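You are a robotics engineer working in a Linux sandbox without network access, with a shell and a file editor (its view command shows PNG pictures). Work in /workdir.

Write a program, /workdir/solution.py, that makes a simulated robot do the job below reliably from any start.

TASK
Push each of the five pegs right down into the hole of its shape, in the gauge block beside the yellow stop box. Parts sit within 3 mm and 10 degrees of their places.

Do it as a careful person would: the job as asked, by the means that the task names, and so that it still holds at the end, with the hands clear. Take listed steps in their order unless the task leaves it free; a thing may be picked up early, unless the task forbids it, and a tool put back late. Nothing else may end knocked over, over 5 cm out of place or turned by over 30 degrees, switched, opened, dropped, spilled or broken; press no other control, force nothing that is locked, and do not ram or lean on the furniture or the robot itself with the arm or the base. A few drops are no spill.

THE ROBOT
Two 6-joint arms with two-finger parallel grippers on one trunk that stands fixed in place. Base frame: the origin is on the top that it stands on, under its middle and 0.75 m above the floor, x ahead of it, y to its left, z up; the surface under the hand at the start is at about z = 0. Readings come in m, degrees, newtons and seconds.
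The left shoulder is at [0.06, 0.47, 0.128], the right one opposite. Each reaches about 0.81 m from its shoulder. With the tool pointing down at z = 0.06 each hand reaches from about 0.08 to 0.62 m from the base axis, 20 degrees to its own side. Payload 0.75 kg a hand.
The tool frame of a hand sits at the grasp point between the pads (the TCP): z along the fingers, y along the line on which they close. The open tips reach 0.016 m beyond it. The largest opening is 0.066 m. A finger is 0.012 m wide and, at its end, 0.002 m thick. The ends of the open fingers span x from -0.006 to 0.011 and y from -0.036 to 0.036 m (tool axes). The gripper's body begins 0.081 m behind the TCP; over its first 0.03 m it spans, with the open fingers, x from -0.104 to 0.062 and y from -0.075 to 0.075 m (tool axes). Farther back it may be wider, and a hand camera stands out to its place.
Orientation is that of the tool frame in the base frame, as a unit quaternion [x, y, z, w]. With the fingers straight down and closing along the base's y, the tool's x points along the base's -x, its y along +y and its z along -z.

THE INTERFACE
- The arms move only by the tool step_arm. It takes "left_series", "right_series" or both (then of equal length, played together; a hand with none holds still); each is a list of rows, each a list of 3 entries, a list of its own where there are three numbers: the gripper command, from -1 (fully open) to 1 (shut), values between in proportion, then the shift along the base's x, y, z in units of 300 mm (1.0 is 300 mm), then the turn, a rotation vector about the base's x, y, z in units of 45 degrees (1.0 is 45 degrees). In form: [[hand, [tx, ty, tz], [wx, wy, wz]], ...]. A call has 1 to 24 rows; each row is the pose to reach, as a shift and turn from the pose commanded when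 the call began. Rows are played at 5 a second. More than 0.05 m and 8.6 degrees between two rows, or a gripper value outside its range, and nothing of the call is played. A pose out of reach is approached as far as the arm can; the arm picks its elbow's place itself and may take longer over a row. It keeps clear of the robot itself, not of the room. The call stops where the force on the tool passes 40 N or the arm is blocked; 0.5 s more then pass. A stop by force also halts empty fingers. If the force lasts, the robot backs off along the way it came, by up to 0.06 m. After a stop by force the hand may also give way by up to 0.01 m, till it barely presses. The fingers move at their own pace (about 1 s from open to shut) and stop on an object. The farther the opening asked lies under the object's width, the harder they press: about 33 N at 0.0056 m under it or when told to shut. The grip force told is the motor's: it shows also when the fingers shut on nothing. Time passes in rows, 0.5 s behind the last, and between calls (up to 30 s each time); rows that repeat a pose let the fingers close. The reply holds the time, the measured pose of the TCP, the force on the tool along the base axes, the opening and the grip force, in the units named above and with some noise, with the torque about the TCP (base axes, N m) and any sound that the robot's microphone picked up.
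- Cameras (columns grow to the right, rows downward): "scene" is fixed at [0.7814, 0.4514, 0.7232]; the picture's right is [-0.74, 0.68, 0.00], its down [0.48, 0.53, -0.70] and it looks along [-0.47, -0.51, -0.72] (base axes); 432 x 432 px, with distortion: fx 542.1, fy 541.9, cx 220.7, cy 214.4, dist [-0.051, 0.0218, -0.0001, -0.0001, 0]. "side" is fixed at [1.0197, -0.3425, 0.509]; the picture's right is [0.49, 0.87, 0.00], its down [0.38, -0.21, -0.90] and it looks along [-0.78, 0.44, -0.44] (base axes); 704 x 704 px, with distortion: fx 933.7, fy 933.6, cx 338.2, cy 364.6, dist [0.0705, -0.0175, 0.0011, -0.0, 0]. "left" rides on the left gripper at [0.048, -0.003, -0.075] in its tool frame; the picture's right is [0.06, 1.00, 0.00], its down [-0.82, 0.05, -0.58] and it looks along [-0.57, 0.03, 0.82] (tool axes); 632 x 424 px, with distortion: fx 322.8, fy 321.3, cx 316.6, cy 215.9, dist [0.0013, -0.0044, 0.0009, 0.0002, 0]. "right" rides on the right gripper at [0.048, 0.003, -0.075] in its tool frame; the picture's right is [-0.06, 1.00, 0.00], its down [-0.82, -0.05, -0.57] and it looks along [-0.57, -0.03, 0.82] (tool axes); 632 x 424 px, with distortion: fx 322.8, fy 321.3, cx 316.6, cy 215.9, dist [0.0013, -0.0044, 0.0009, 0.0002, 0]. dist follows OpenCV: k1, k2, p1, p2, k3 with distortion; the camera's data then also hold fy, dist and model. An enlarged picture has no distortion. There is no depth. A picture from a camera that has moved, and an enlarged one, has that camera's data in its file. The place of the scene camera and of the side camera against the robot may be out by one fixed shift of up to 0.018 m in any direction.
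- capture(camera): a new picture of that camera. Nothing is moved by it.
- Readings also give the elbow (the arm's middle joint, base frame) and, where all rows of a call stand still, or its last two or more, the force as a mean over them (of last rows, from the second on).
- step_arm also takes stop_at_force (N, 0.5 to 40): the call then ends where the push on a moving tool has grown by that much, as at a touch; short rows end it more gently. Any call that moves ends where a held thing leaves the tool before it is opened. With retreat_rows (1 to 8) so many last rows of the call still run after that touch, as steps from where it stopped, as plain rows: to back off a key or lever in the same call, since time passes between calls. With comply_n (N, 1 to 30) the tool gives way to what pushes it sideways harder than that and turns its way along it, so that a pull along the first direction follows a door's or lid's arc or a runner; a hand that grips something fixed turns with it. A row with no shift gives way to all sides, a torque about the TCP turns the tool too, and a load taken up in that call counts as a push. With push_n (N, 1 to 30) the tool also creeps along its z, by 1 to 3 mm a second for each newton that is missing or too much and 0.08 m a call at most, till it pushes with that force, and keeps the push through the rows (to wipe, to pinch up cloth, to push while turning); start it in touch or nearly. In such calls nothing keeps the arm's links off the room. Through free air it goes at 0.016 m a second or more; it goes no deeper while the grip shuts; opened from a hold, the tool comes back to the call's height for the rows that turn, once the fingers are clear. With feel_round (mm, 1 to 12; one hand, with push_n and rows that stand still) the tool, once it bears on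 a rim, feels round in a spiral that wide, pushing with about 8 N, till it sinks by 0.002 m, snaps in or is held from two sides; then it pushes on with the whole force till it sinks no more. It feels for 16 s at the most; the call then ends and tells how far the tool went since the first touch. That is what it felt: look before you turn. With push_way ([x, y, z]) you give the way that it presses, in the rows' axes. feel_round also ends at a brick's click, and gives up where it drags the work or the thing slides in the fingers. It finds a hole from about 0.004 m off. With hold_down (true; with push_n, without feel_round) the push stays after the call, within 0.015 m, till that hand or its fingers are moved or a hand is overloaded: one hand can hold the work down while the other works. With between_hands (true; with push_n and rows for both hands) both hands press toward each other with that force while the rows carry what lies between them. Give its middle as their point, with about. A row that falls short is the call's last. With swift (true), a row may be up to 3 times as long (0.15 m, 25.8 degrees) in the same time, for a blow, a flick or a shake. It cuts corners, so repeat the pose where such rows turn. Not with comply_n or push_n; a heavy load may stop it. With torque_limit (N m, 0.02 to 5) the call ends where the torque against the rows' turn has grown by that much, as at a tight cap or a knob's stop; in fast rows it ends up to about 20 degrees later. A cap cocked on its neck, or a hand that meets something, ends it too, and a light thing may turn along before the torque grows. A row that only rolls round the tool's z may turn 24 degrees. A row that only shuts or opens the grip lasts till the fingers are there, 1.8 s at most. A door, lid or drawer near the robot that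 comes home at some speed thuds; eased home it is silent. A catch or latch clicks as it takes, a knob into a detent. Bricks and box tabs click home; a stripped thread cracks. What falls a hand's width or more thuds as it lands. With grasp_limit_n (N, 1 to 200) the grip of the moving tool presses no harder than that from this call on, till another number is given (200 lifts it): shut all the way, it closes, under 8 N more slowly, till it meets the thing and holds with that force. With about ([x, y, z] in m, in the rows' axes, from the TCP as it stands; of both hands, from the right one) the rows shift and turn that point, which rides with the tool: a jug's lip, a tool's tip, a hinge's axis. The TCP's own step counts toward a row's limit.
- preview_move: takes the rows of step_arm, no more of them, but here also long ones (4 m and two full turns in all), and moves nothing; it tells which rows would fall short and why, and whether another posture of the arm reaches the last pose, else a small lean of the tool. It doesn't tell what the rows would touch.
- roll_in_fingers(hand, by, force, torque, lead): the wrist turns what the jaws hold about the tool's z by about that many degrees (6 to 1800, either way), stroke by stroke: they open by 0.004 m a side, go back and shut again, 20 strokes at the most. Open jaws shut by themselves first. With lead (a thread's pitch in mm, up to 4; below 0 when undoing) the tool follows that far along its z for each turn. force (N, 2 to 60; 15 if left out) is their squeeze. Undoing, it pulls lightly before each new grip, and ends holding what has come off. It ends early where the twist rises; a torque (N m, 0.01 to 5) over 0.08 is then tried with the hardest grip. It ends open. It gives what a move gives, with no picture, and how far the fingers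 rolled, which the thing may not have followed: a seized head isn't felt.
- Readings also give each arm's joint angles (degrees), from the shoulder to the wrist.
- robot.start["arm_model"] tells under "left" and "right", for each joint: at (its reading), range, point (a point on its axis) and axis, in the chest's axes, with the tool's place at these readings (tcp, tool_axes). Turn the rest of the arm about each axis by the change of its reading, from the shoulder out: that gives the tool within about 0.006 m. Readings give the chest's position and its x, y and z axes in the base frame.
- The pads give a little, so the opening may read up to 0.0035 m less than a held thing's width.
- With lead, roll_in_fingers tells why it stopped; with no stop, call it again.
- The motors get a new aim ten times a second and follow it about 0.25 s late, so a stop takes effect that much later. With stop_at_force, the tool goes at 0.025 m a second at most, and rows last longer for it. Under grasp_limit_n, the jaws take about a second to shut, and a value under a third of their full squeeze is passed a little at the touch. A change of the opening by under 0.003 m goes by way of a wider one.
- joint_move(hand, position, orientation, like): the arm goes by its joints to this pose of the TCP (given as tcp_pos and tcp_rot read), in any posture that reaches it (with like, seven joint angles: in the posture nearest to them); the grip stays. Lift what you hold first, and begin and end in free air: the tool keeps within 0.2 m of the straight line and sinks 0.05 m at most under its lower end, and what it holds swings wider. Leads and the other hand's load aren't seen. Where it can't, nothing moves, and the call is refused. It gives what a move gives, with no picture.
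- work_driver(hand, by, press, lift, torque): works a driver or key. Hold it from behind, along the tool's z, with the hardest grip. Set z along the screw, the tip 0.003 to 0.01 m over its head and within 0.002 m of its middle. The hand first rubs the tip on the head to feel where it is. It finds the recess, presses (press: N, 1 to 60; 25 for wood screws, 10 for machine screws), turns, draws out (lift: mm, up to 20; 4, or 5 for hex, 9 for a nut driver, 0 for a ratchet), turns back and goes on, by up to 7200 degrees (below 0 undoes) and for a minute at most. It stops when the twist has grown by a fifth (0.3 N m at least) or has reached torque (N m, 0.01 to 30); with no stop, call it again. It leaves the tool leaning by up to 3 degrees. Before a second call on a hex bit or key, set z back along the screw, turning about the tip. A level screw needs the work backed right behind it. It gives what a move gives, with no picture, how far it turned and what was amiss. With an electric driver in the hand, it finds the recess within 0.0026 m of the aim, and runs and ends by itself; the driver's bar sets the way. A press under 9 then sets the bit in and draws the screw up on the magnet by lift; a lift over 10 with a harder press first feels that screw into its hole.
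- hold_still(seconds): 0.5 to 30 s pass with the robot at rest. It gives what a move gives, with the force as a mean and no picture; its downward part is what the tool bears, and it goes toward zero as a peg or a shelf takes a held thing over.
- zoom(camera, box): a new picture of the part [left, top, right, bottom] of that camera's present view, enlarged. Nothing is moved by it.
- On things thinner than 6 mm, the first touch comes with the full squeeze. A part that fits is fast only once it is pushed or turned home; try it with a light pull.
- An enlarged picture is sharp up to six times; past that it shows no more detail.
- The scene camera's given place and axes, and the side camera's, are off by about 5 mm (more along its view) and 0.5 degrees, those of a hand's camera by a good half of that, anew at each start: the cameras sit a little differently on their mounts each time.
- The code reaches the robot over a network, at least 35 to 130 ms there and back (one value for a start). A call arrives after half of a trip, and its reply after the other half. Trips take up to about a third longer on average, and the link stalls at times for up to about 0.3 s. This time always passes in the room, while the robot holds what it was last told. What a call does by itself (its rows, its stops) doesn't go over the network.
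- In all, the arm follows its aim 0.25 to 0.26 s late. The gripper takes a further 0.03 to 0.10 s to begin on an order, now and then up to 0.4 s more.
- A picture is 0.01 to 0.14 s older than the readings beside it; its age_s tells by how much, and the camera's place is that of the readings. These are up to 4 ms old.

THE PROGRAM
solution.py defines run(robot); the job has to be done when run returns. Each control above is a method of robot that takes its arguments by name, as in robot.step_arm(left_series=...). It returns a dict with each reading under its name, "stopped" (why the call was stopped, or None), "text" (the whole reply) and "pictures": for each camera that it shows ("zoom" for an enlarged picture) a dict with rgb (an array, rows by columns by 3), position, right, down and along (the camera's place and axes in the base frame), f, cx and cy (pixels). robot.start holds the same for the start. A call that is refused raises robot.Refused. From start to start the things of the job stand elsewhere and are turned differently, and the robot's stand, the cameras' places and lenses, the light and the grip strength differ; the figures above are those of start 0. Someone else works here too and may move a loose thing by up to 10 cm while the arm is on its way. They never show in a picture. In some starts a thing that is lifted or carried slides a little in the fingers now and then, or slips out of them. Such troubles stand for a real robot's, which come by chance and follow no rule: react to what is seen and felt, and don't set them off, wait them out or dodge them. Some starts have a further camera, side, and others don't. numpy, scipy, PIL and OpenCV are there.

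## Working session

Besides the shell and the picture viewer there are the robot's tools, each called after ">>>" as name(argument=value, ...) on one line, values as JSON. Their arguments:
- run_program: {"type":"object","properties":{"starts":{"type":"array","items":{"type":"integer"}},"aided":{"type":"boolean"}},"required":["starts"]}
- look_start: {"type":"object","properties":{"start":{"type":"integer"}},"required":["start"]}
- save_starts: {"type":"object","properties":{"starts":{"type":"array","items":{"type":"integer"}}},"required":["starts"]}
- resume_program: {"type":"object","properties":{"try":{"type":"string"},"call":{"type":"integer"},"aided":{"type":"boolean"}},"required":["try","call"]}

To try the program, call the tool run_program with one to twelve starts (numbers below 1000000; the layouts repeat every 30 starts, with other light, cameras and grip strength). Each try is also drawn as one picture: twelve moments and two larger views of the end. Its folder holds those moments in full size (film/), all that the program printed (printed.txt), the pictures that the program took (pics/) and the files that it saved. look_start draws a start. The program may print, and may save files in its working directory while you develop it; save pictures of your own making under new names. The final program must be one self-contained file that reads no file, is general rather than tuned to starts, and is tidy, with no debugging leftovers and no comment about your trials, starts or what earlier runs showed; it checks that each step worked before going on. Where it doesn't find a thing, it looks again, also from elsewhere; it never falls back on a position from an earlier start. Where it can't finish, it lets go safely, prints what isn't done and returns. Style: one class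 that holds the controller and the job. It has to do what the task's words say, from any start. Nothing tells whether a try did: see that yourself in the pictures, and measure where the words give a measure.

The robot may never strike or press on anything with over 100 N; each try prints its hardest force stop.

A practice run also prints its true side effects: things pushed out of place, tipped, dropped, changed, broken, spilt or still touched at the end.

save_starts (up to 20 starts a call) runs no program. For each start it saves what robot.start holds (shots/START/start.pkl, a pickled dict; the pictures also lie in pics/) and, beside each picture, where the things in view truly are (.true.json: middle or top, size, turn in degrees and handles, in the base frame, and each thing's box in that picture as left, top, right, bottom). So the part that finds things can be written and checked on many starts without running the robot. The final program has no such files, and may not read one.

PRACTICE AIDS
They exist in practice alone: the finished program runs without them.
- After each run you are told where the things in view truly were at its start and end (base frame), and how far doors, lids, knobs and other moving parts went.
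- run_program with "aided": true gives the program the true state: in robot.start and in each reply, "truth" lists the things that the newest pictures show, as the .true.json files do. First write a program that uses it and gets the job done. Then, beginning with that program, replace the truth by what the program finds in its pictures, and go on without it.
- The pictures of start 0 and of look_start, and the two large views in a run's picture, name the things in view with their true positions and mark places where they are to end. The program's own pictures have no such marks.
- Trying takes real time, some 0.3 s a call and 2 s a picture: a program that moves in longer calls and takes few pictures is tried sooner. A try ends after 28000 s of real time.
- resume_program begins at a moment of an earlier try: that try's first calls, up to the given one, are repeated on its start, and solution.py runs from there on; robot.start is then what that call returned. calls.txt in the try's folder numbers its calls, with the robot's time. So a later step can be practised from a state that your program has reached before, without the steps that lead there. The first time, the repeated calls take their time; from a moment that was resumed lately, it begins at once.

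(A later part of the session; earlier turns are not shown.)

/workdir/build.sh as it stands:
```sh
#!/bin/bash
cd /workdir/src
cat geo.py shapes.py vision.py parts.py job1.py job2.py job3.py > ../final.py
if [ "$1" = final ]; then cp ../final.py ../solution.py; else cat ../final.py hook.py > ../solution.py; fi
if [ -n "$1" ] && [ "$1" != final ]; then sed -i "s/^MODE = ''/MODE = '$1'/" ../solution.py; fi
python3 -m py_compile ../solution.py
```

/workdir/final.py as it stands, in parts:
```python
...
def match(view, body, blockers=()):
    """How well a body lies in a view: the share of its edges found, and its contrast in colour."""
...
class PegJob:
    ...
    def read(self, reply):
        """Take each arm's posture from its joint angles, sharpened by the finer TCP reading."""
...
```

```bash
cd /workdir && cat > t33.py <<'E'
import re,glob,json,numpy as np
for run in sorted(glob.glob('runs/00[89]*')+glob.glob('runs/01[034]*')):
    try: L=open(run+'/dev.txt').read().splitlines()
    except: continue
    lay=int(run.split('start')[1])%30
    T={t['name']:t for t in json.load(open(glob.glob(f'shots/{lay}/pics/*scene.true.json')[0]))['things']}
    first={};touched=set();msg=[]
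    for l in L:
        m=re.match(r' FOUND \d+ (\S+) \(array\(\[(.*)\]\)',l)
        if m:
            p=np.array([float(x) for x in m[2].split(',')]);n=m[1]
            if n not in first: first[n]=p
            elif n not in touched and np.abs(p-first[n]).max()>4: msg.append((n,(p-first[n]).tolist())); first[n]=p
        m=re.match(r' > fetch \d+ \S+ (\S+)',l)
        if m: touched.add(m[1])
    d=np.array([first[n][:2]-np.array(T[n+' peg']['centre'][:2])*1000 for n in first if n+' peg' in T])
    print(run, 'side' if glob.glob(run+'/pics/*side*') else 'NOSIDE', np.median(d,0).round() if len(d) else '', np.abs(d-np.median(d,0)).max(1).round() if len(d) else '', msg)
E
python3 t33.py; ls shots/*/pics/*side.png | wc -l
```

```text
runs/008_start3 side   []
runs/009_start30 side [-14.   5.] [3. 1. 1. 0. 1.] []
runs/009_start36 side [-2.  2.] [4. 2. 1. 1. 1.] []
runs/009_start37 side [-1. 12.] [4. 0. 1. 1. 0.] []
runs/009_start46 side [ 6. -2.] [4. 1. 1. 2. 1.] []
runs/009_start50 side [ 2. -8.] [4. 1. 1. 0. 0.] []
runs/009_start58 side [ 1. -2.] [23.  1.  2.  1.  0.] []
runs/010_start40 side [  4. -10.] [5. 1. 1. 1. 0.] []
runs/010_start41 side [6. 7.] [3. 1. 2. 0. 1.] []
runs/010_start59 side [ 3. 11.] [4. 1. 1. 1. 1.] []
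runs/010_start67 side [15.  4.] [5. 0. 1. 1. 0.] []
runs/010_start80 side [ 4. -5.] [5. 0. 2. 0. 0.] []
runs/010_start88 side [ 5. -2.] [23.  0.  2.  1.  0.] [('triangular', [-51.0, 20.0, 1.0])]
runs/013_start28 side [-6. -9.] [27.  2.  1.  0.  1.] []
runs/013_start58 side [ 1. -1.] [23.  1.  2.  1.  1.] []
runs/014_start58 side [ 2. -2.] [27.  2.  1.  0.  1.] [('triangular', [51.0, -21.0, 1.0]), ('triangular', [-51.0, 21.0, -1.0]), ('triangular', [51.0, -21.0, 1.0])]
runs/014_start61 side [ 0. 16.] [ 5.  0.  1.  0. 19.] [('flat', [-18.0, 13.0, 3.0]), ('flat', [-52.0, -20.0, 0.0]), ('flat', [51.0, 20.0, 0.0])]
runs/014_start62 side [-19.  -8.] [4. 0. 1. 1. 0.] []
runs/014_start64 side [-6. -6.] [ 3. 57.  1.  0.  0.] [('square', [-21.0, 10.0, 0.0]), ('square', [14.0, -6.0, 14.0]), ('square', [-50.0, 24.0, -4.0])]
30
```

```bash
cd /workdir && for r in 61 64; do echo == $r; cat runs/014_start$r/printed.txt; grep -v '^    \(loc\|joint\)\|^   mv\|SEAT\|retreat\|TIP' runs/014_start$r/dev.txt | cut -c1-130 | head -42; done; python3 - <<'E'
import json,glob
for l in (1,4):
    for t in json.load(open(glob.glob(f'/workdir/shots/{l}/pics/*scene.true.json')[0]))['things']:
        if 'peg' in t['name']: print(l,t['name'],t['centre'],t['tilt'],t['yaw'])
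E
```

```text
== 61
Trouble: the triangular peg slipped out of the fingers
Trouble: the square peg slipped out of the fingers
Trouble: the hexagonal peg slipped out of the fingers
Trouble: the half-round peg slipped out of the fingers
Trouble: the flat peg slipped out of the fingers
All five pegs are right down.
depths [17.9, 17.2, 18.9, 18.5, 16.9] calls 498 clock 889.9
 > survey 2 4.8
 > calibrate 4 4.8 scene
 > calibrate 5 4.8 side
 > calibrate 7 4.8 left
 > calibrate 10 24.3 right
 FOUND 15 triangular (array([279., -95.,  -0.]), 0)
 FOUND 17 square (array([207., 112.,  -0.]), 0)
 FOUND 19 hexagonal (array([ 173., -181.,   -0.]), 0)
 FOUND 21 half-round (array([164.,  26.,   0.]), 1)
 FOUND 23 flat (array([230., -35.,   4.]), 0)
 > fetch 23 36.5 triangular
 PLAN triangular left direct cost 0.3 tilt 25 w 25 [500.  48.  44.] 0.1s
 TAKE 23 triangular left cost 0.3 w 25 lean 0 tool z [0.38, -0.18, -0.91] [279. -95.  27.]
 GRIP 43 w 23.4
 > deliver 45 72.8 left
 PLAN triangular left direct cost 0.0 tilt 25 w 23 [500.  48.  44.] 0.0s
 DROP 47 triangular [387.  -4. 127.]
 TROUBLE 49 the triangular peg slipped out of the fingers
 > survey 49 81.8
 > calibrate 52 88.2 side
 FOUND 57 triangular (array([366.,  28.,  41.]), 90)
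 FOUND 58 square (array([207., 112.,  -0.]), 0)
 FOUND 59 hexagonal (array([ 173., -181.,   -0.]), 0)
 FOUND 60 half-round (array([164.,  26.,   0.]), 0)
 FOUND 61 flat (array([230., -35.,   4.]), 0)
 > fetch 61 88.2 triangular
 > inspect 61 88.2 triangular
 PLAN triangular none
 TAKE 65 triangular left cost 20.0 w 55 lean 90 tool z [-0.0, 0.0, -1.0] [341.  18.  40.]
 GRIP 77 w 53.9
 > deliver 79 133.8 left
 > hand_over 79 133.8 left
 PLAN triangular right staged cost 5.9 tilt 20 w 28 [380.  80.  32.] 9.3s
 TAKE 82 triangular right cost 5.9 w 28 lean 20 tool z [0.01, 0.64, -0.77] [296.  -8. 138.]
 GRIP 91 w 27.1
 > deliver 95 176.9 right
 PLAN triangular right staged cost 5.1 tilt 21 w 27 [380.  80.  32.] 8.9s
 > stand 96 176.9 right
 > let_go 104 198.6 right
 > survey 108 205.6
 FOUND 113 triangular (array([382.,  85.,  32.]), 0)
 FOUND 114 square (array([207., 112.,  -0.]), 0)
== 64
Trouble: the flat peg slipped out of the fingers
Trouble: the half-round peg slipped out of the fingers
Trouble: the hexagonal peg slipped out of the fingers
Trouble: the square peg slipped out of the fingers
Trouble: the triangular peg slipped out of the fingers
Trouble: no hand can take the triangular peg
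All five pegs are right down.
depths [18.8, 18.7, 18.1, 17.6, 17.5] calls 644 clock 1266.3
 > survey 2 4.4
 > calibrate 4 4.4 scene
 > calibrate 5 4.4 side
 > calibrate 7 4.4 left
 > calibrate 10 23.2 right
 FOUND 15 triangular (array([ 226., -103.,   -0.]), 0)
 FOUND 17 square (array([329.,  73.,  -0.]), 0)
 FOUND 19 hexagonal (array([ 328., -172.,   -0.]), 0)
 FOUND 21 half-round (array([274.,  -6.,   4.]), 0)
 FOUND 23 flat (array([274., -56.,   4.]), 0)
 > fetch 23 34.7 flat
 PLAN flat left direct cost 1.0 tilt 35 w 12 [468.   4.  44.] 0.1s
 TAKE 23 flat left cost 1.0 w 12 lean 0 tool z [-0.01, -0.57, -0.82] [274. -56.  31.]
 GRIP 36 w 10.9
 > deliver 38 59.7 left
 PLAN flat left direct cost 0.2 tilt 35 w 11 [468.   4.  44.] 0.0s
 DROP 40 flat [380. -27. 132.]
 TROUBLE 42 the flat peg slipped out of the fingers
 > survey 42 69.3
 FOUND 47 triangular (array([ 226., -103.,   -0.]), 0)
 FOUND 48 square (array([329.,  73.,  -0.]), 0)
 FOUND 49 hexagonal (array([ 328., -172.,   -0.]), 0)
 FOUND 50 half-round (array([274.,  -6.,   4.]), 0)
 FOUND 53 flat (array([343., -16.,  16.]), 92)
 > fetch 53 76.1 flat
 > inspect 53 76.1 flat
 PLAN flat right direct cost 1.8 tilt 75 w 12 [468.   4.  44.] 0.2s
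 TAKE 56 flat right cost 1.8 w 12 lean 90 tool z [-0.07, 0.25, -0.97] [333.  11.  14.]
 GRIP 73 w 11.3
 > deliver 75 120.5 right
 PLAN flat right direct cost 1.1 tilt 75 w 11 [468.   4.  44.] 0.0s
 > insert 76 120.5 right
 > coax 91 146.7 right
 > push_home 94 153.9 right left
 > let_go 97 159.1 right
 > survey 101 170.5
 FOUND 107 triangular (array([ 226., -103.,   -0.]), 0)
 FOUND 108 square (array([329.,  73.,  -0.]), 0)
 FOUND 109 hexagonal (array([ 328., -172.,   -0.]), 0)
 FOUND 110 half-round (array([274.,  -6.,   4.]), 0)
 > fetch 111 182.7 half-round
 PLAN half-round left direct cost 1.1 tilt 20 w 28 [493.  40.  44.] 0.1s
1 triangular peg [0.277, -0.106, 0.028] 0 -55.0
1 square peg [0.207, 0.096, 0.028] 0 -126.0
1 hexagonal peg [0.174, -0.196, 0.028] 0 -128.0
1 half-round peg [0.164, 0.01, 0.028] 0 39.0
1 flat peg [0.23, -0.05, 0.032] 0 -90.0
1 peg rack [0.23, -0.05, 0.007] 0 -90.0
4 triangular peg [0.235, -0.094, 0.028] 0 -127.0
4 square peg [0.335, 0.08, 0.028] 0 64.0
4 hexagonal peg [0.334, -0.165, 0.028] 0 140.0
4 half-round peg [0.28, 0.0, 0.032] 0 -90.0
4 flat peg [0.28, -0.05, 0.032] 0 -90.0
4 peg rack [0.28, -0.05, 0.007] 0 -90.0
```

```bash
cd /workdir && ./build.sh && grep -n "^MODE" solution.py
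```

```text
1600:MODE = ''
```

>>> run_program(starts=[125,158,189,222,253,284,315,347])

```text
start 125: the program ran to its end; ended at 503 s after 316 calls; force stops 0; side effects: none; picture: runs/015_start125/film.png
truly, at the start (base frame, m): gauge block middle [0.491, 0.124, 0.044], turned 172.0 degrees; triangular peg middle [0.244, -0.114, 0.032], turned -89.0 degrees; square peg middle [0.253, 0.099, 0.028], turned -5.0 degrees; hexagonal peg middle [0.176, -0.177, 0.028], turned 168.0 degrees; half-round peg middle [0.185, 0.028, 0.028], turned 19.0 degrees; flat peg middle [0.244, -0.068, 0.032], turned -89.0 degrees; yellow box stop release knob middle [0.397, 0.323, 0.124], turned to -0.0 degrees (shut 0.0, open 40.0); yellow box stop button middle [0.397, 0.323, 0.112], slid to -0.0 (shut 0.0, open 0.005); peg rack middle [0.244, -0.068, 0.007], turned -89.0 degrees; yellow stop box middle [0.397, 0.33, 0.073], turned -93.0 degrees; black practice cube middle [0.231, 0.335, 0.018], turned -89.0 degrees; green practice cube middle [0.193, 0.297, 0.018], turned -88.0 degrees; yellow practice cube middle [0.231, 0.373, 0.018], turned -91.0 degrees; blue practice cube middle [0.193, 0.335, 0.018], turned -90.0 degrees; cube tray middle [0.212, 0.335, 0.008], turned -90.0 degrees; red practice cube middle [0.193, 0.373, 0.018], turned -92.0 degrees
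truly, at the end (base frame, m): gauge block middle [0.491, 0.124, 0.044], turned 172.0 degrees; triangular peg middle [0.575, 0.114, 0.066], turned -28.0 degrees; square peg middle [0.535, 0.117, 0.066], turned 27.0 degrees; hexagonal peg middle [0.491, 0.124, 0.066], turned -108.0 degrees; half-round peg middle [0.448, 0.129, 0.066], turned -118.0 degrees; flat peg middle [0.404, 0.135, 0.066], turned -63.0 degrees; yellow box stop release knob middle [0.397, 0.323, 0.124], turned to -0.0 degrees (shut 0.0, open 40.0); thumb screw middle [0.225, 0.484, 0.015], turned -90.0 degrees; thumb screw middle [0.225, 0.52, 0.015], turned -90.0 degrees; yellow box stop button middle [0.397, 0.323, 0.112], slid to -0.0 (shut 0.0, open 0.005); thumb screw middle [0.225, 0.448, 0.015], turned -90.0 degrees; yellow practice cube middle [0.231, 0.373, 0.018], turned -91.0 degrees; red practice cube middle [0.193, 0.373, 0.018], turned -92.0 degrees; yellow stop box middle [0.397, 0.33, 0.073], turned -93.0 degrees; black practice cube middle [0.231, 0.335, 0.018], turned -89.0 degrees; blue practice cube middle [0.193, 0.335, 0.018], turned -90.0 degrees
truly, parts that move: yellow box stop release knob turns from 0 (shut) to 40 (open) degrees: -0 at the start, -0 to -0 on the way, -0 at the end; yellow box stop button slides from 0 (shut) to 5 (open) mm: -0 at the start, -0 to -0 on the way, -0 at the end; laptop lid turns from 0 (shut) to 113 (open) degrees: 113.1 at the start, 113.1 to 113.1 on the way, 113.1 at the end; turntable disc turns from 0 (shut) to 360 (open) degrees: 0 at the start, 0 to 0 on the way, 0 at the end; laptop enter key slides from 0 (shut) to 1 (open) mm: -0 at the start, -0 to -0 on the way, -0 at the end; laptop power key slides from 0 (shut) to 1 (open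) mm: -0 at the start, -0 to -0 on the way, -0 at the end
All five pegs are right down.
depths [18.0, 16.8, 17.7, 17.5, 17.4] calls 316 clock 495.0

start 158: the program ran to its end; ended at 463 s after 283 calls; force stops 0; side effects: none; picture: runs/015_start158/film.png
truly, at the start (base frame, m): gauge block middle [0.506, 0.141, 0.044], turned -166.0 degrees; triangular peg middle [0.209, -0.122, 0.028], turned 37.0 degrees; square peg middle [0.227, 0.08, 0.028], turned -53.0 degrees; hexagonal peg middle [0.285, -0.198, 0.028], turned 158.0 degrees; half-round peg middle [0.222, 0.008, 0.028], turned 131.0 degrees; flat peg middle [0.282, -0.03, 0.032], turned -91.0 degrees; yellow box stop release knob middle [0.428, 0.34, 0.124], turned to -0.0 degrees (shut 0.0, open 40.0); yellow box stop button middle [0.428, 0.34, 0.112], slid to -0.0 (shut 0.0, open 0.005); yellow stop box middle [0.428, 0.347, 0.073], turned -90.0 degrees; peg rack middle [0.282, -0.03, 0.007], turned -91.0 degrees; black practice cube middle [0.281, 0.335, 0.018], turned -89.0 degrees; green practice cube middle [0.243, 0.297, 0.018], turned -88.0 degrees; blue practice cube middle [0.243, 0.335, 0.018], turned -90.0 degrees; hex key middle [0.245, 0.19, 0.003], turned -86.0 degrees; yellow practice cube middle [0.281, 0.373, 0.018], turned -91.0 degrees; cube tray middle [0.262, 0.335, 0.008], turned -90.0 degrees
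truly, at the end (base frame, m): gauge block middle [0.506, 0.141, 0.044], turned -166.0 degrees; triangular peg middle [0.593, 0.158, 0.066], turned 113.0 degrees; square peg middle [0.549, 0.152, 0.066], turned -41.0 degrees; hexagonal peg middle [0.506, 0.141, 0.066], turned -146.0 degrees; half-round peg middle [0.464, 0.13, 0.066], turned -97.0 degrees; flat peg middle [0.421, 0.12, 0.066], turned -40.0 degrees; thumb screw middle [0.275, 0.484, 0.015], turned -90.0 degrees; thumb screw middle [0.275, 0.52, 0.015], turned -90.0 degrees; thumb screw middle [0.275, 0.448, 0.015], turned -90.0 degrees; yellow box stop release knob middle [0.428, 0.34, 0.124], turned to -0.0 degrees (shut 0.0, open 40.0); yellow box stop button middle [0.428, 0.34, 0.112], slid to -0.0 (shut 0.0, open 0.005); yellow practice cube middle [0.281, 0.373, 0.018], turned -91.0 degrees; red practice cube middle [0.243, 0.373, 0.018], turned -92.0 degrees; black practice cube middle [0.281, 0.335, 0.018], turned -89.0 degrees; yellow stop box middle [0.428, 0.347, 0.073], turned -90.0 degrees; blue practice cube middle [0.243, 0.335, 0.018], turned -90.0 degrees
truly, parts that move: yellow box stop release knob turns from 0 (shut) to 40 (open) degrees: -0 at the start, -0 to -0 on the way, -0 at the end; yellow box stop button slides from 0 (shut) to 5 (open) mm: -0 at the start, -0 to -0 on the way, -0 at the end; turntable power switch turns from 0 (shut) to 60 (open) degrees: 0 at the start, 0 to 0 on the way, 0 at the end; laptop lid turns from 0 (shut) to 113 (open) degrees: 113.1 at the start, 113.1 to 113.1 on the way, 113.1 at the end; turntable disc turns from 0 (shut) to 360 (open) degrees: 0 at the start, 0 to 0 on the way, 0 at the end; turntable mode switch turns from 0 (shut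) to 60 (open) degrees: 0 at the start, 0 to 0 on the way, 0 at the end; turntable speed switch turns from 0 (shut) to 60 (open) degrees: 0 at the start, 0 to 0 on the way, 0 at the end; laptop enter key slides from 0 (shut) to 1 (open) mm: -0 at the start, -0 to -0 on the way, -0 at the end
All five pegs are right down.
depths [18.2, 17.3, 16.7, 17.9, 17.3] calls 283 clock 457.1

start 189: the program ran to its end; ended at 531 s after 307 calls; force stops 0; side effects: none; picture: runs/015_start189/film.png
truly, at the start (base frame, m): gauge block middle [0.56, 0.088, 0.044], turned -149.0 degrees; triangular peg middle [0.224, -0.067, 0.028], turned -119.0 degrees; square peg middle [0.27, 0.106, 0.028], turned -66.0 degrees; hexagonal peg middle [0.28, -0.15, 0.032], turned -90.0 degrees; half-round peg middle [0.225, 0.018, 0.028], turned -174.0 degrees; flat peg middle [0.28, -0.05, 0.032], turned -90.0 degrees; yellow box stop release knob middle [0.405, 0.313, 0.124], turned to -0.0 degrees (shut 0.0, open 40.0); yellow stop box middle [0.405, 0.321, 0.073], turned -88.0 degrees; black practice cube middle [0.281, 0.335, 0.018], turned -89.0 degrees; green practice cube middle [0.243, 0.297, 0.018], turned -88.0 degrees; blue practice cube middle [0.243, 0.335, 0.018], turned -90.0 degrees; yellow practice cube middle [0.281, 0.373, 0.018], turned -91.0 degrees; cube tray middle [0.262, 0.335, 0.008], turned -90.0 degrees; red practice cube middle [0.243, 0.373, 0.018], turned -92.0 degrees; peg rack middle [0.28, -0.05, 0.007], turned -90.0 degrees; hex key middle [0.245, 0.19, 0.003], turned -86.0 degrees
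truly, at the end (base frame, m): gauge block middle [0.56, 0.088, 0.044], turned -149.0 degrees; triangular peg middle [0.631, 0.132, 0.066], turned 11.0 degrees; square peg middle [0.597, 0.111, 0.066], turned -24.0 degrees; hexagonal peg middle [0.56, 0.088, 0.066], turned -69.0 degrees; half-round peg middle [0.522, 0.065, 0.066], turned -80.0 degrees; flat peg middle [0.484, 0.043, 0.066], turned -24.0 degrees; thumb screw middle [0.275, 0.484, 0.015], turned -90.0 degrees; thumb screw middle [0.275, 0.52, 0.015], turned -90.0 degrees; thumb screw middle [0.275, 0.448, 0.015], turned -90.0 degrees; yellow box stop release knob middle [0.405, 0.313, 0.124], turned to -0.0 degrees (shut 0.0, open 40.0); yellow practice cube middle [0.281, 0.373, 0.018], turned -91.0 degrees; red practice cube middle [0.243, 0.373, 0.018], turned -92.0 degrees; black practice cube middle [0.281, 0.335, 0.018], turned -89.0 degrees; blue practice cube middle [0.243, 0.335, 0.018], turned -90.0 degrees; yellow stop box middle [0.405, 0.321, 0.073], turned -88.0 degrees; cube tray middle [0.262, 0.335, 0.008], turned -90.0 degrees
truly, parts that move: yellow box stop release knob turns from 0 (shut) to 40 (open) degrees: -0 at the start, -0 to -0 on the way, -0 at the end; yellow box stop button slides from 0 (shut) to 5 (open) mm: -0 at the start, -0 to -0 on the way, -0 at the end; laptop lid turns from 0 (shut) to 113 (open) degrees: 113.1 at the start, 113.1 to 113.1 on the way, 113.1 at the end; turntable disc turns from 0 (shut) to 360 (open) degrees: 0 at the start, 0 to 0 on the way, 0 at the end; laptop enter key slides from 0 (shut) to 1 (open) mm: -0 at the start, -0 to -0 on the way, -0 at the end; mouse wheel turns from 0 (shut) to 360 (open) degrees: -0 at the start, -0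 to -0 on the way, -0 at the end
All five pegs are right down.
depths [18.0, 17.2, 18.8, 18.1, 17.6] calls 307 clock 528.0

start 222: the program ran to its end; ended at 699 s after 393 calls; force stops 0; side effects: none; picture: runs/015_start222/film.png
truly, at the start (base frame, m): gauge block middle [0.531, 0.153, 0.044], turned -137.0 degrees; triangular peg middle [0.222, -0.18, 0.028], turned 111.0 degrees; square peg middle [0.224, 0.071, 0.028], turned 147.0 degrees; hexagonal peg middle [0.298, -0.25, 0.028], turned 59.0 degrees; half-round peg middle [0.235, -0.022, 0.028], turned 162.0 degrees; flat peg middle [0.292, -0.042, 0.032], turned -95.0 degrees; yellow box stop release knob middle [0.486, 0.338, 0.124], turned to -0.0 degrees (shut 0.0, open 40.0); yellow box stop button middle [0.486, 0.338, 0.112], slid to -0.0 (shut 0.0, open 0.005); yellow stop box middle [0.487, 0.345, 0.073], turned -96.0 degrees; peg rack middle [0.292, -0.042, 0.007], turned -95.0 degrees; black practice cube middle [0.281, 0.335, 0.018], turned -89.0 degrees; yellow practice cube middle [0.281, 0.373, 0.018], turned -91.0 degrees; blue practice cube middle [0.243, 0.335, 0.018], turned -90.0 degrees; green practice cube middle [0.243, 0.297, 0.018], turned -88.0 degrees; red practice cube middle [0.243, 0.373, 0.018], turned -92.0 degrees; cube tray middle [0.262, 0.335, 0.008], turned -90.0 degrees
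truly, at the end (base frame, m): gauge block middle [0.531, 0.153, 0.044], turned -137.0 degrees; triangular peg middle [0.6, 0.21, 0.066], turned 143.0 degrees; square peg middle [0.564, 0.183, 0.066], turned 168.0 degrees; hexagonal peg middle [0.531, 0.153, 0.066], turned -117.0 degrees; half-round peg middle [0.499, 0.123, 0.066], turned -68.0 degrees; flat peg middle [0.467, 0.094, 0.066], turned -12.0 degrees; thumb screw middle [0.275, 0.484, 0.015], turned -90.0 degrees; thumb screw middle [0.275, 0.52, 0.015], turned -90.0 degrees; thumb screw middle [0.275, 0.448, 0.015], turned -90.0 degrees; yellow practice cube middle [0.281, 0.373, 0.018], turned -91.0 degrees; red practice cube middle [0.243, 0.373, 0.018], turned -92.0 degrees; black practice cube middle [0.281, 0.335, 0.018], turned -89.0 degrees; blue practice cube middle [0.243, 0.335, 0.018], turned -90.0 degrees; yellow box stop release knob middle [0.486, 0.338, 0.124], turned to -0.0 degrees (shut 0.0, open 40.0); cube tray middle [0.262, 0.335, 0.008], turned -90.0 degrees; yellow box stop button middle [0.486, 0.338, 0.112], slid to -0.0 (shut 0.0, open 0.005)
truly, parts that move: yellow box stop release knob turns from 0 (shut) to 40 (open) degrees: -0 at the start, -0 to -0 on the way, -0 at the end; yellow box stop button slides from 0 (shut) to 5 (open) mm: -0 at the start, -0 to -0 on the way, -0 at the end; turntable disc turns from 0 (shut) to 360 (open) degrees: 0 at the start, 0 to 0 on the way, 0 at the end; laptop lid turns from 0 (shut) to 113 (open) degrees: 113.1 at the start, 113.1 to 113.1 on the way, 113.1 at the end
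Trouble: the left arm has no clear way
Trouble: the left arm has no clear way
Trouble: the left arm has no clear way
All five pegs are right down.
depths [17.4, 17.1, 17.3, 19.0, 16.5] calls 393 clock 690.4

start 253: the program ran to its end; ended at 655 s after 401 calls; force stops 1, the hardest at 40 N; side effects: none; picture: runs/015_start253/film.png
truly, at the start (base frame, m): gauge block middle [0.519, 0.128, 0.044], turned -66.0 degrees; triangular peg middle [0.224, -0.146, 0.028], turned -5.0 degrees; square peg middle [0.223, 0.075, 0.028], turned -63.0 degrees; hexagonal peg middle [0.317, -0.2, 0.028], turned 144.0 degrees; half-round peg middle [0.228, 0.009, 0.028], turned 5.0 degrees; flat peg middle [0.28, -0.05, 0.032], turned -90.0 degrees; yellow box stop release knob middle [0.437, 0.315, 0.124], turned to -0.0 degrees (shut 0.0, open 40.0); yellow box stop button middle [0.437, 0.315, 0.112], slid to -0.0 (shut 0.0, open 0.005); yellow stop box middle [0.437, 0.322, 0.073], turned -87.0 degrees; peg rack middle [0.28, -0.05, 0.007], turned -90.0 degrees; black practice cube middle [0.281, 0.335, 0.018], turned -89.0 degrees; yellow practice cube middle [0.281, 0.373, 0.018], turned -91.0 degrees; blue practice cube middle [0.243, 0.335, 0.018], turned -90.0 degrees; red practice cube middle [0.243, 0.373, 0.018], turned -92.0 degrees; cube tray middle [0.262, 0.335, 0.008], turned -90.0 degrees; green practice cube middle [0.243, 0.297, 0.018], turned -88.0 degrees
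truly, at the end (base frame, m): gauge block middle [0.519, 0.127, 0.044], turned -66.0 degrees; triangular peg middle [0.484, 0.204, 0.066], turned 94.0 degrees; square peg middle [0.502, 0.168, 0.066], turned 59.0 degrees; hexagonal peg middle [0.52, 0.127, 0.066], turned -166.0 degrees; half-round peg middle [0.537, 0.087, 0.066], turned 3.0 degrees; flat peg middle [0.555, 0.047, 0.066], turned -120.0 degrees; thumb screw middle [0.275, 0.484, 0.015], turned -90.0 degrees; thumb screw middle [0.275, 0.52, 0.015], turned -90.0 degrees; thumb screw middle [0.275, 0.448, 0.015], turned -90.0 degrees; yellow practice cube middle [0.281, 0.373, 0.018], turned -91.0 degrees; red practice cube middle [0.243, 0.373, 0.018], turned -92.0 degrees; yellow box stop release knob middle [0.437, 0.315, 0.124], turned to -0.0 degrees (shut 0.0, open 40.0); yellow box stop button middle [0.437, 0.315, 0.112], slid to -0.0 (shut 0.0, open 0.005); black practice cube middle [0.281, 0.335, 0.018], turned -89.0 degrees; blue practice cube middle [0.243, 0.335, 0.018], turned -90.0 degrees; cube tray middle [0.262, 0.335, 0.008], turned -90.0 degrees
truly, parts that move: yellow box stop release knob turns from 0 (shut) to 40 (open) degrees: -0 at the start, -0 to -0 on the way, -0 at the end; yellow box stop button slides from 0 (shut) to 5 (open) mm: -0 at the start, -0 to -0 on the way, -0 at the end; laptop enter key slides from 0 (shut) to 1 (open) mm: -0 at the start, -0 to -0 on the way, -0 at the end; laptop lid turns from 0 (shut) to 113 (open) degrees: 113.1 at the start, 113.1 to 113.1 on the way, 113.1 at the end; laptop power key slides from 0 (shut) to 1 (open) mm: -0 at the start, -0 to -0 on the way, -0 at the end
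Trouble: the flat peg slipped out of the fingers
Trouble: the right arm was stopped: stopped in row 7 (right hand): the force on the tool passed its limit at 40 N (the readings are from after the stop); the commanded pose is now the measured one
Trouble: the left arm was stopped: stopped in row 7 (left hand): the held thing left the tool; the commanded pose is now the measured one
All five pegs are right down.
depths [17.4, 18.0, 18.0, 18.2, 17.6] calls 401 clock 646.5

start 284: the program ran to its end; ended at 484 s after 309 calls; force stops 0; side effects: none; picture: runs/015_start284/film.png
truly, at the start (base frame, m): gauge block middle [0.591, 0.106, 0.044], turned 79.0 degrees; triangular peg middle [0.21, -0.15, 0.028], turned 62.0 degrees; square peg middle [0.255, 0.091, 0.028], turned 30.0 degrees; hexagonal peg middle [0.227, -0.202, 0.028], turned 53.0 degrees; half-round peg middle [0.298, 0.02, 0.032], turned -87.0 degrees; flat peg middle [0.301, -0.03, 0.032], turned -87.0 degrees; yellow box stop release knob middle [0.449, 0.358, 0.124], turned to -0.0 degrees (shut 0.0, open 40.0); yellow stop box middle [0.449, 0.365, 0.073], turned -91.0 degrees; peg rack middle [0.301, -0.03, 0.007], turned -87.0 degrees; green practice cube middle [0.243, 0.297, 0.018], turned -88.0 degrees; yellow practice cube middle [0.281, 0.373, 0.018], turned -91.0 degrees; cube tray middle [0.262, 0.335, 0.008], turned -90.0 degrees; hex key middle [0.245, 0.19, 0.003], turned -86.0 degrees; thumb screw middle [0.275, 0.448, 0.015], turned -90.0 degrees; thumb screw middle [0.275, 0.484, 0.015], turned -90.0 degrees; fixture plate middle [0.617, 0.148, 0.036], turned -91.0 degrees
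truly, at the end (base frame, m): gauge block middle [0.59, 0.107, 0.044], turned 79.0 degrees; triangular peg middle [0.575, 0.016, 0.066], turned 119.0 degrees; square peg middle [0.582, 0.064, 0.066], turned 115.0 degrees; hexagonal peg middle [0.59, 0.106, 0.066], turned 99.0 degrees; half-round peg middle [0.598, 0.15, 0.066], turned 149.0 degrees; flat peg middle [0.607, 0.193, 0.066], turned 25.0 degrees; thumb screw middle [0.275, 0.484, 0.015], turned -90.0 degrees; thumb screw middle [0.275, 0.52, 0.015], turned -90.0 degrees; thumb screw middle [0.275, 0.448, 0.015], turned -90.0 degrees; yellow box stop release knob middle [0.449, 0.358, 0.124], turned to -0.0 degrees (shut 0.0, open 40.0); yellow practice cube middle [0.281, 0.373, 0.018], turned -91.0 degrees; red practice cube middle [0.243, 0.373, 0.018], turned -92.0 degrees; black practice cube middle [0.281, 0.335, 0.018], turned -89.0 degrees; blue practice cube middle [0.243, 0.335, 0.018], turned -90.0 degrees; yellow stop box middle [0.449, 0.365, 0.073], turned -91.0 degrees; cube tray middle [0.262, 0.335, 0.008], turned -90.0 degrees
truly, parts that move: yellow box stop release knob turns from 0 (shut) to 40 (open) degrees: -0 at the start, -0 to -0 on the way, -0 at the end; turntable power switch turns from 0 (shut) to 60 (open) degrees: 0 at the start, 0 to 0 on the way, 0 at the end; laptop lid turns from 0 (shut) to 113 (open) degrees: 113.1 at the start, 113.1 to 113.1 on the way, 113.1 at the end; turntable disc turns from 0 (shut) to 360 (open) degrees: 0 at the start, 0 to 0 on the way, 0 at the end; turntable mode switch turns from 0 (shut) to 60 (open) degrees: 0 at the start, 0 to 0 on the way, 0 at the end; turntable speed switch turns from 0 (shut) to 60 (open) degrees: 0 at the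 start, 0 to 0 on the way, 0 at the end; laptop enter key slides from 0 (shut) to 1 (open) mm: -0 at the start, -0 to -0 on the way, -0 at the end; mouse wheel turns from 0 (shut) to 360 (open) degrees: -0 at the start, -0 to -0 on the way, -0 at the end
All five pegs are right down.
depths [17.8, 18.8, 19.0, 17.9, 16.6] calls 309 clock 475.1

start 315: the program ran to its end; ended at 577 s after 350 calls; force stops 0; side effects: none; picture: runs/015_start315/film.png
truly, at the start (base frame, m): gauge block middle [0.577, 0.086, 0.044], turned -128.0 degrees; triangular peg middle [0.221, -0.066, 0.028], turned 34.0 degrees; square peg middle [0.215, 0.05, 0.028], turned 84.0 degrees; hexagonal peg middle [0.336, -0.17, 0.028], turned 99.0 degrees; half-round peg middle [0.336, -0.041, 0.028], turned -114.0 degrees; flat peg middle [0.28, -0.05, 0.032], turned -90.0 degrees; yellow box stop release knob middle [0.454, 0.308, 0.124], turned to -0.0 degrees (shut 0.0, open 40.0); yellow box stop button middle [0.454, 0.308, 0.112], slid to -0.0 (shut 0.0, open 0.005); peg rack middle [0.28, -0.05, 0.007], turned -90.0 degrees; hex key middle [0.245, 0.19, 0.003], turned -86.0 degrees; yellow stop box middle [0.454, 0.315, 0.073], turned -88.0 degrees; green practice cube middle [0.243, 0.297, 0.018], turned -88.0 degrees; black practice cube middle [0.281, 0.335, 0.018], turned -89.0 degrees; blue practice cube middle [0.243, 0.335, 0.018], turned -90.0 degrees; cube tray middle [0.262, 0.335, 0.008], turned -90.0 degrees; yellow practice cube middle [0.281, 0.373, 0.018], turned -91.0 degrees
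truly, at the end (base frame, m): gauge block middle [0.578, 0.086, 0.044], turned -128.0 degrees; triangular peg middle [0.628, 0.154, 0.066], turned 32.0 degrees; square peg middle [0.605, 0.121, 0.066], turned 177.0 degrees; hexagonal peg middle [0.578, 0.086, 0.066], turned 131.0 degrees; half-round peg middle [0.551, 0.052, 0.066], turned -59.0 degrees; flat peg middle [0.524, 0.017, 0.066], turned -3.0 degrees; thumb screw middle [0.275, 0.484, 0.015], turned -90.0 degrees; thumb screw middle [0.275, 0.52, 0.015], turned -90.0 degrees; thumb screw middle [0.275, 0.448, 0.015], turned -90.0 degrees; yellow practice cube middle [0.281, 0.373, 0.018], turned -91.0 degrees; red practice cube middle [0.243, 0.373, 0.018], turned -92.0 degrees; black practice cube middle [0.281, 0.335, 0.018], turned -89.0 degrees; yellow box stop release knob middle [0.454, 0.308, 0.124], turned to -0.0 degrees (shut 0.0, open 40.0); blue practice cube middle [0.243, 0.335, 0.018], turned -90.0 degrees; yellow box stop button middle [0.454, 0.308, 0.112], slid to -0.0 (shut 0.0, open 0.005); cube tray middle [0.262, 0.335, 0.008], turned -90.0 degrees
truly, parts that move: yellow box stop release knob turns from 0 (shut) to 40 (open) degrees: -0 at the start, -0 to -0 on the way, -0 at the end; yellow box stop button slides from 0 (shut) to 5 (open) mm: -0 at the start, -0 to -0 on the way, -0 at the end; laptop lid turns from 0 (shut) to 113 (open) degrees: 113.1 at the start, 113.1 to 113.1 on the way, 113.1 at the end; laptop enter key slides from 0 (shut) to 1 (open) mm: -0 at the start, -0 to -0 on the way, -0 at the end; mouse wheel turns from 0 (shut) to 360 (open) degrees: -0 at the start, -0 to -0 on the way, -0 at the end; laptop power key slides from 0 (shut) to 1 (open) mm: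 -0 at the start, -0 to -0 on the way, -0 at the end
All five pegs are right down.
depths [17.4, 17.9, 18.1, 17.7, 17.2] calls 350 clock 570.6

start 347: the program ran to its end; ended at 731 s after 412 calls; force stops 0; side effects: none; picture: runs/015_start347/film.png
truly, at the start (base frame, m): gauge block middle [0.602, 0.149, 0.044], turned 13.0 degrees; triangular peg middle [0.28, -0.096, 0.032], turned -90.0 degrees; square peg middle [0.346, -0.033, 0.028], turned -139.0 degrees; hexagonal peg middle [0.216, -0.122, 0.028], turned -158.0 degrees; half-round peg middle [0.228, -0.034, 0.028], turned 70.0 degrees; flat peg middle [0.28, -0.05, 0.032], turned -90.0 degrees; hex key middle [0.245, 0.19, 0.003], turned -86.0 degrees; peg rack middle [0.28, -0.05, 0.007], turned -90.0 degrees; green practice cube middle [0.243, 0.297, 0.018], turned -88.0 degrees; yellow box stop release knob middle [0.482, 0.352, 0.124], turned to -0.0 degrees (shut 0.0, open 40.0); yellow box stop button middle [0.482, 0.352, 0.112], slid to -0.0 (shut 0.0, open 0.005); black practice cube middle [0.281, 0.335, 0.018], turned -89.0 degrees; blue practice cube middle [0.243, 0.335, 0.018], turned -90.0 degrees; cube tray middle [0.262, 0.335, 0.008], turned -90.0 degrees; yellow practice cube middle [0.281, 0.373, 0.018], turned -91.0 degrees; yellow stop box middle [0.482, 0.359, 0.073], turned -93.0 degrees
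truly, at the end (base frame, m): gauge block middle [0.602, 0.149, 0.044], turned 13.0 degrees; triangular peg middle [0.515, 0.133, 0.066], turned -67.0 degrees; square peg middle [0.559, 0.139, 0.066], turned -132.0 degrees; hexagonal peg middle [0.602, 0.149, 0.066], turned -85.0 degrees; half-round peg middle [0.645, 0.159, 0.066], turned 83.0 degrees; flat peg middle [0.688, 0.169, 0.066], turned -42.0 degrees; thumb screw middle [0.275, 0.484, 0.015], turned -90.0 degrees; thumb screw middle [0.275, 0.52, 0.015], turned -90.0 degrees; thumb screw middle [0.275, 0.448, 0.015], turned -90.0 degrees; yellow practice cube middle [0.281, 0.373, 0.018], turned -91.0 degrees; red practice cube middle [0.243, 0.373, 0.018], turned -92.0 degrees; yellow box stop release knob middle [0.482, 0.352, 0.124], turned to -0.0 degrees (shut 0.0, open 40.0); black practice cube middle [0.281, 0.335, 0.018], turned -89.0 degrees; blue practice cube middle [0.243, 0.335, 0.018], turned -90.0 degrees; yellow box stop button middle [0.482, 0.352, 0.112], slid to -0.0 (shut 0.0, open 0.005); cube tray middle [0.262, 0.335, 0.008], turned -90.0 degrees
truly, parts that move: yellow box stop release knob turns from 0 (shut) to 40 (open) degrees: -0 at the start, -0 to -0 on the way, -0 at the end; yellow box stop button slides from 0 (shut) to 5 (open) mm: -0 at the start, -0 to -0 on the way, -0 at the end; laptop lid turns from 0 (shut) to 113 (open) degrees: 113.1 at the start, 113.1 to 113.1 on the way, 113.1 at the end; laptop enter key slides from 0 (shut) to 1 (open) mm: -0 at the start, -0 to -0 on the way, -0 at the end
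Trouble: the flat peg is not where it was
Trouble: the flat peg is not where it was
Trouble: the flat peg may have been moved
Trouble: the half-round peg may have been moved
All five pegs are right down.
depths [18.6, 18.3, 18.1, 16.8, 17.9] calls 412 clock 721.4
```

```bash
cd /workdir; grep -n "TROUBLE" -B14 -A8 runs/015_start222/dev.txt | cut -c1-150 | head -120
```

```text
20-    loc 15 trian e0.92 c0.89 n132 [ 227.2 -176.5   -0.    -0.3   -0.    51.5] 0.5s
21- FOUND 15 triangular (array([ 227., -177.,   -0.]), 0)
22-    loc 17 squar e0.86 c0.46 n116 [231.8  70.6  -0.    0.   -0.1  56.1] 0.6s
23- FOUND 17 square (array([232.,  71.,  -0.]), 0)
24-    loc 19 hexag e0.88 c0.68 n164 [ 304.1 -251.3   -0.1   -0.1   -0.    28.1] 0.7s
25- FOUND 19 hexagonal (array([ 304., -251.,   -0.]), 0)
26-    loc 21 half- e0.93 c0.52 n121 [242.1 -23.   -0.   -0.1   0.2 161.3] 0.7s
27- FOUND 21 half-round (array([242., -23.,  -0.]), 0)
28-    loc 23 flat e0.83 c0.99 n106 [299.7 -42.8   4.   -0.    0.   84. ] 0.6s
29- FOUND 23 flat (array([300., -43.,   4.]), 0)
30- > fetch 23 33.6 triangular
31- PLAN triangular left direct cost 2.0 tilt 35 w 25 [604. 211.  44.] 0.2s
32- TAKE 23 triangular left cost 2.0 w 25 lean 0 tool z [0.45, -0.36, -0.82] [ 227. -176.   27.]
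33- GRIP 23 w 66.0
34: TROUBLE 23 the left arm has no clear way
35- > retreat 23 33.6 left
36- > retreat 23 33.6 right
37- > survey 23 33.6
38-    loc 24 block e0.91 c0.78 n524 [ 0.8 -0.2 -2.   0.4 -0.6  0.2] 1.0s
39-    loc 25 rack e0.97 c0.60 n194 [ 0.   0.   0.   0.  -0.   0.1] 1.0s
40-    loc 26 trian e0.92 c0.89 n132 [ 0. -0.  0. -0. -0.  0.] 0.7s
41- FOUND 26 triangular (array([ 227., -177.,   -0.]), 0)
42-    loc 27 squar e0.86 c0.46 n116 [-0.1 -0.1  0.  -0.1  0.  -1.3] 0.5s
43- FOUND 27 square (array([232.,  71.,  -0.]), 0)
44-    loc 28 hexag e0.88 c0.68 n165 [-0.1  0.1  0.   0.   0.   0. ] 0.6s
45- FOUND 28 hexagonal (array([ 304., -251.,   -0.]), 0)
46-    loc 29 half- e0.93 c0.52 n121 [-0.  -0.   0.  -0.   0.  -0.1] 0.6s
47- FOUND 29 half-round (array([242., -23.,  -0.]), 0)
48-    loc 30 flat e0.83 c0.99 n106 [-0.   0.1  0.   0.  -0.   0.9] 0.7s
49- FOUND 30 flat (array([300., -43.,   4.]), 0)
50- > fetch 30 33.6 triangular
51- PLAN triangular left direct cost 5.5 tilt -35 w 25 [604. 211.  44.] 0.3s
52- TAKE 30 triangular left cost 5.5 w 25 lean 0 tool z [0.45, -0.36, -0.82] [ 227. -176.   27.]
53- GRIP 30 w 66.0
54: TROUBLE 30 the left arm has no clear way
55- > retreat 30 33.6 left
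56- > retreat 30 33.6 right
57- > survey 30 33.6
58-    loc 31 block e0.91 c0.78 n524 [ 0.6 -0.1 -1.3  0.3 -0.4  0.2] 0.8s
59-    loc 32 rack e0.97 c0.60 n194 [ 0. -0. -0. -0.  0. -0.] 1.0s
60-    loc 33 trian e0.92 c0.88 n132 [-0.1 -0.  -0.   0.   0.  -0.5] 0.6s
61- FOUND 33 triangular (array([ 227., -177.,   -0.]), 0)
62-    loc 34 squar e0.86 c0.46 n116 [ 0.   0.   0.   0.  -0.   0.7] 0.5s
63- FOUND 34 square (array([232.,  71.,  -0.]), 0)
64-    loc 35 hexag e0.88 c0.69 n165 [ 0.   0.   0.  -0.   0.   0.5] 0.6s
65- FOUND 35 hexagonal (array([ 304., -251.,   -0.]), 0)
66-    loc 36 half- e0.93 c0.52 n121 [-0.  0.  0.  0. -0. -0.] 0.8s
67- FOUND 36 half-round (array([242., -23.,  -0.]), 0)
68-    loc 37 flat e0.83 c0.99 n106 [-0.  -0.  -0.  -0.  -0.  -0.5] 0.7s
69- FOUND 37 flat (array([300., -43.,   4.]), 0)
70- > fetch 37 33.6 triangular
71- PLAN triangular left direct cost 5.8 tilt 35 w 25 [604. 211.  44.] 0.3s
72- TAKE 37 triangular left cost 5.8 w 25 lean 0 tool z [0.45, -0.36, -0.82] [ 227. -176.   27.]
73- GRIP 37 w 66.0
74: TROUBLE 37 the left arm has no clear way
75- > retreat 37 33.6 left
76- > retreat 37 33.6 right
77- > survey 37 33.6
78-    loc 38 block e0.91 c0.78 n524 [ 0.3 -0.1 -0.6  0.2 -0.2  0.1] 0.9s
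79-    loc 39 rack e0.97 c0.60 n194 [ 0.  0. -0.  0. -0.  0.] 1.0s
80-    loc 40 trian e0.92 c0.89 n132 [-0.  -0.  -0.   0.   0.  -0.4] 0.6s
81- FOUND 40 triangular (array([ 227., -177.,   -0.]), 0)
82-    loc 41 squar e0.85 c0.46 n116 [-0.  -0.   0.  -0.   0.  -0.7] 0.6s
```

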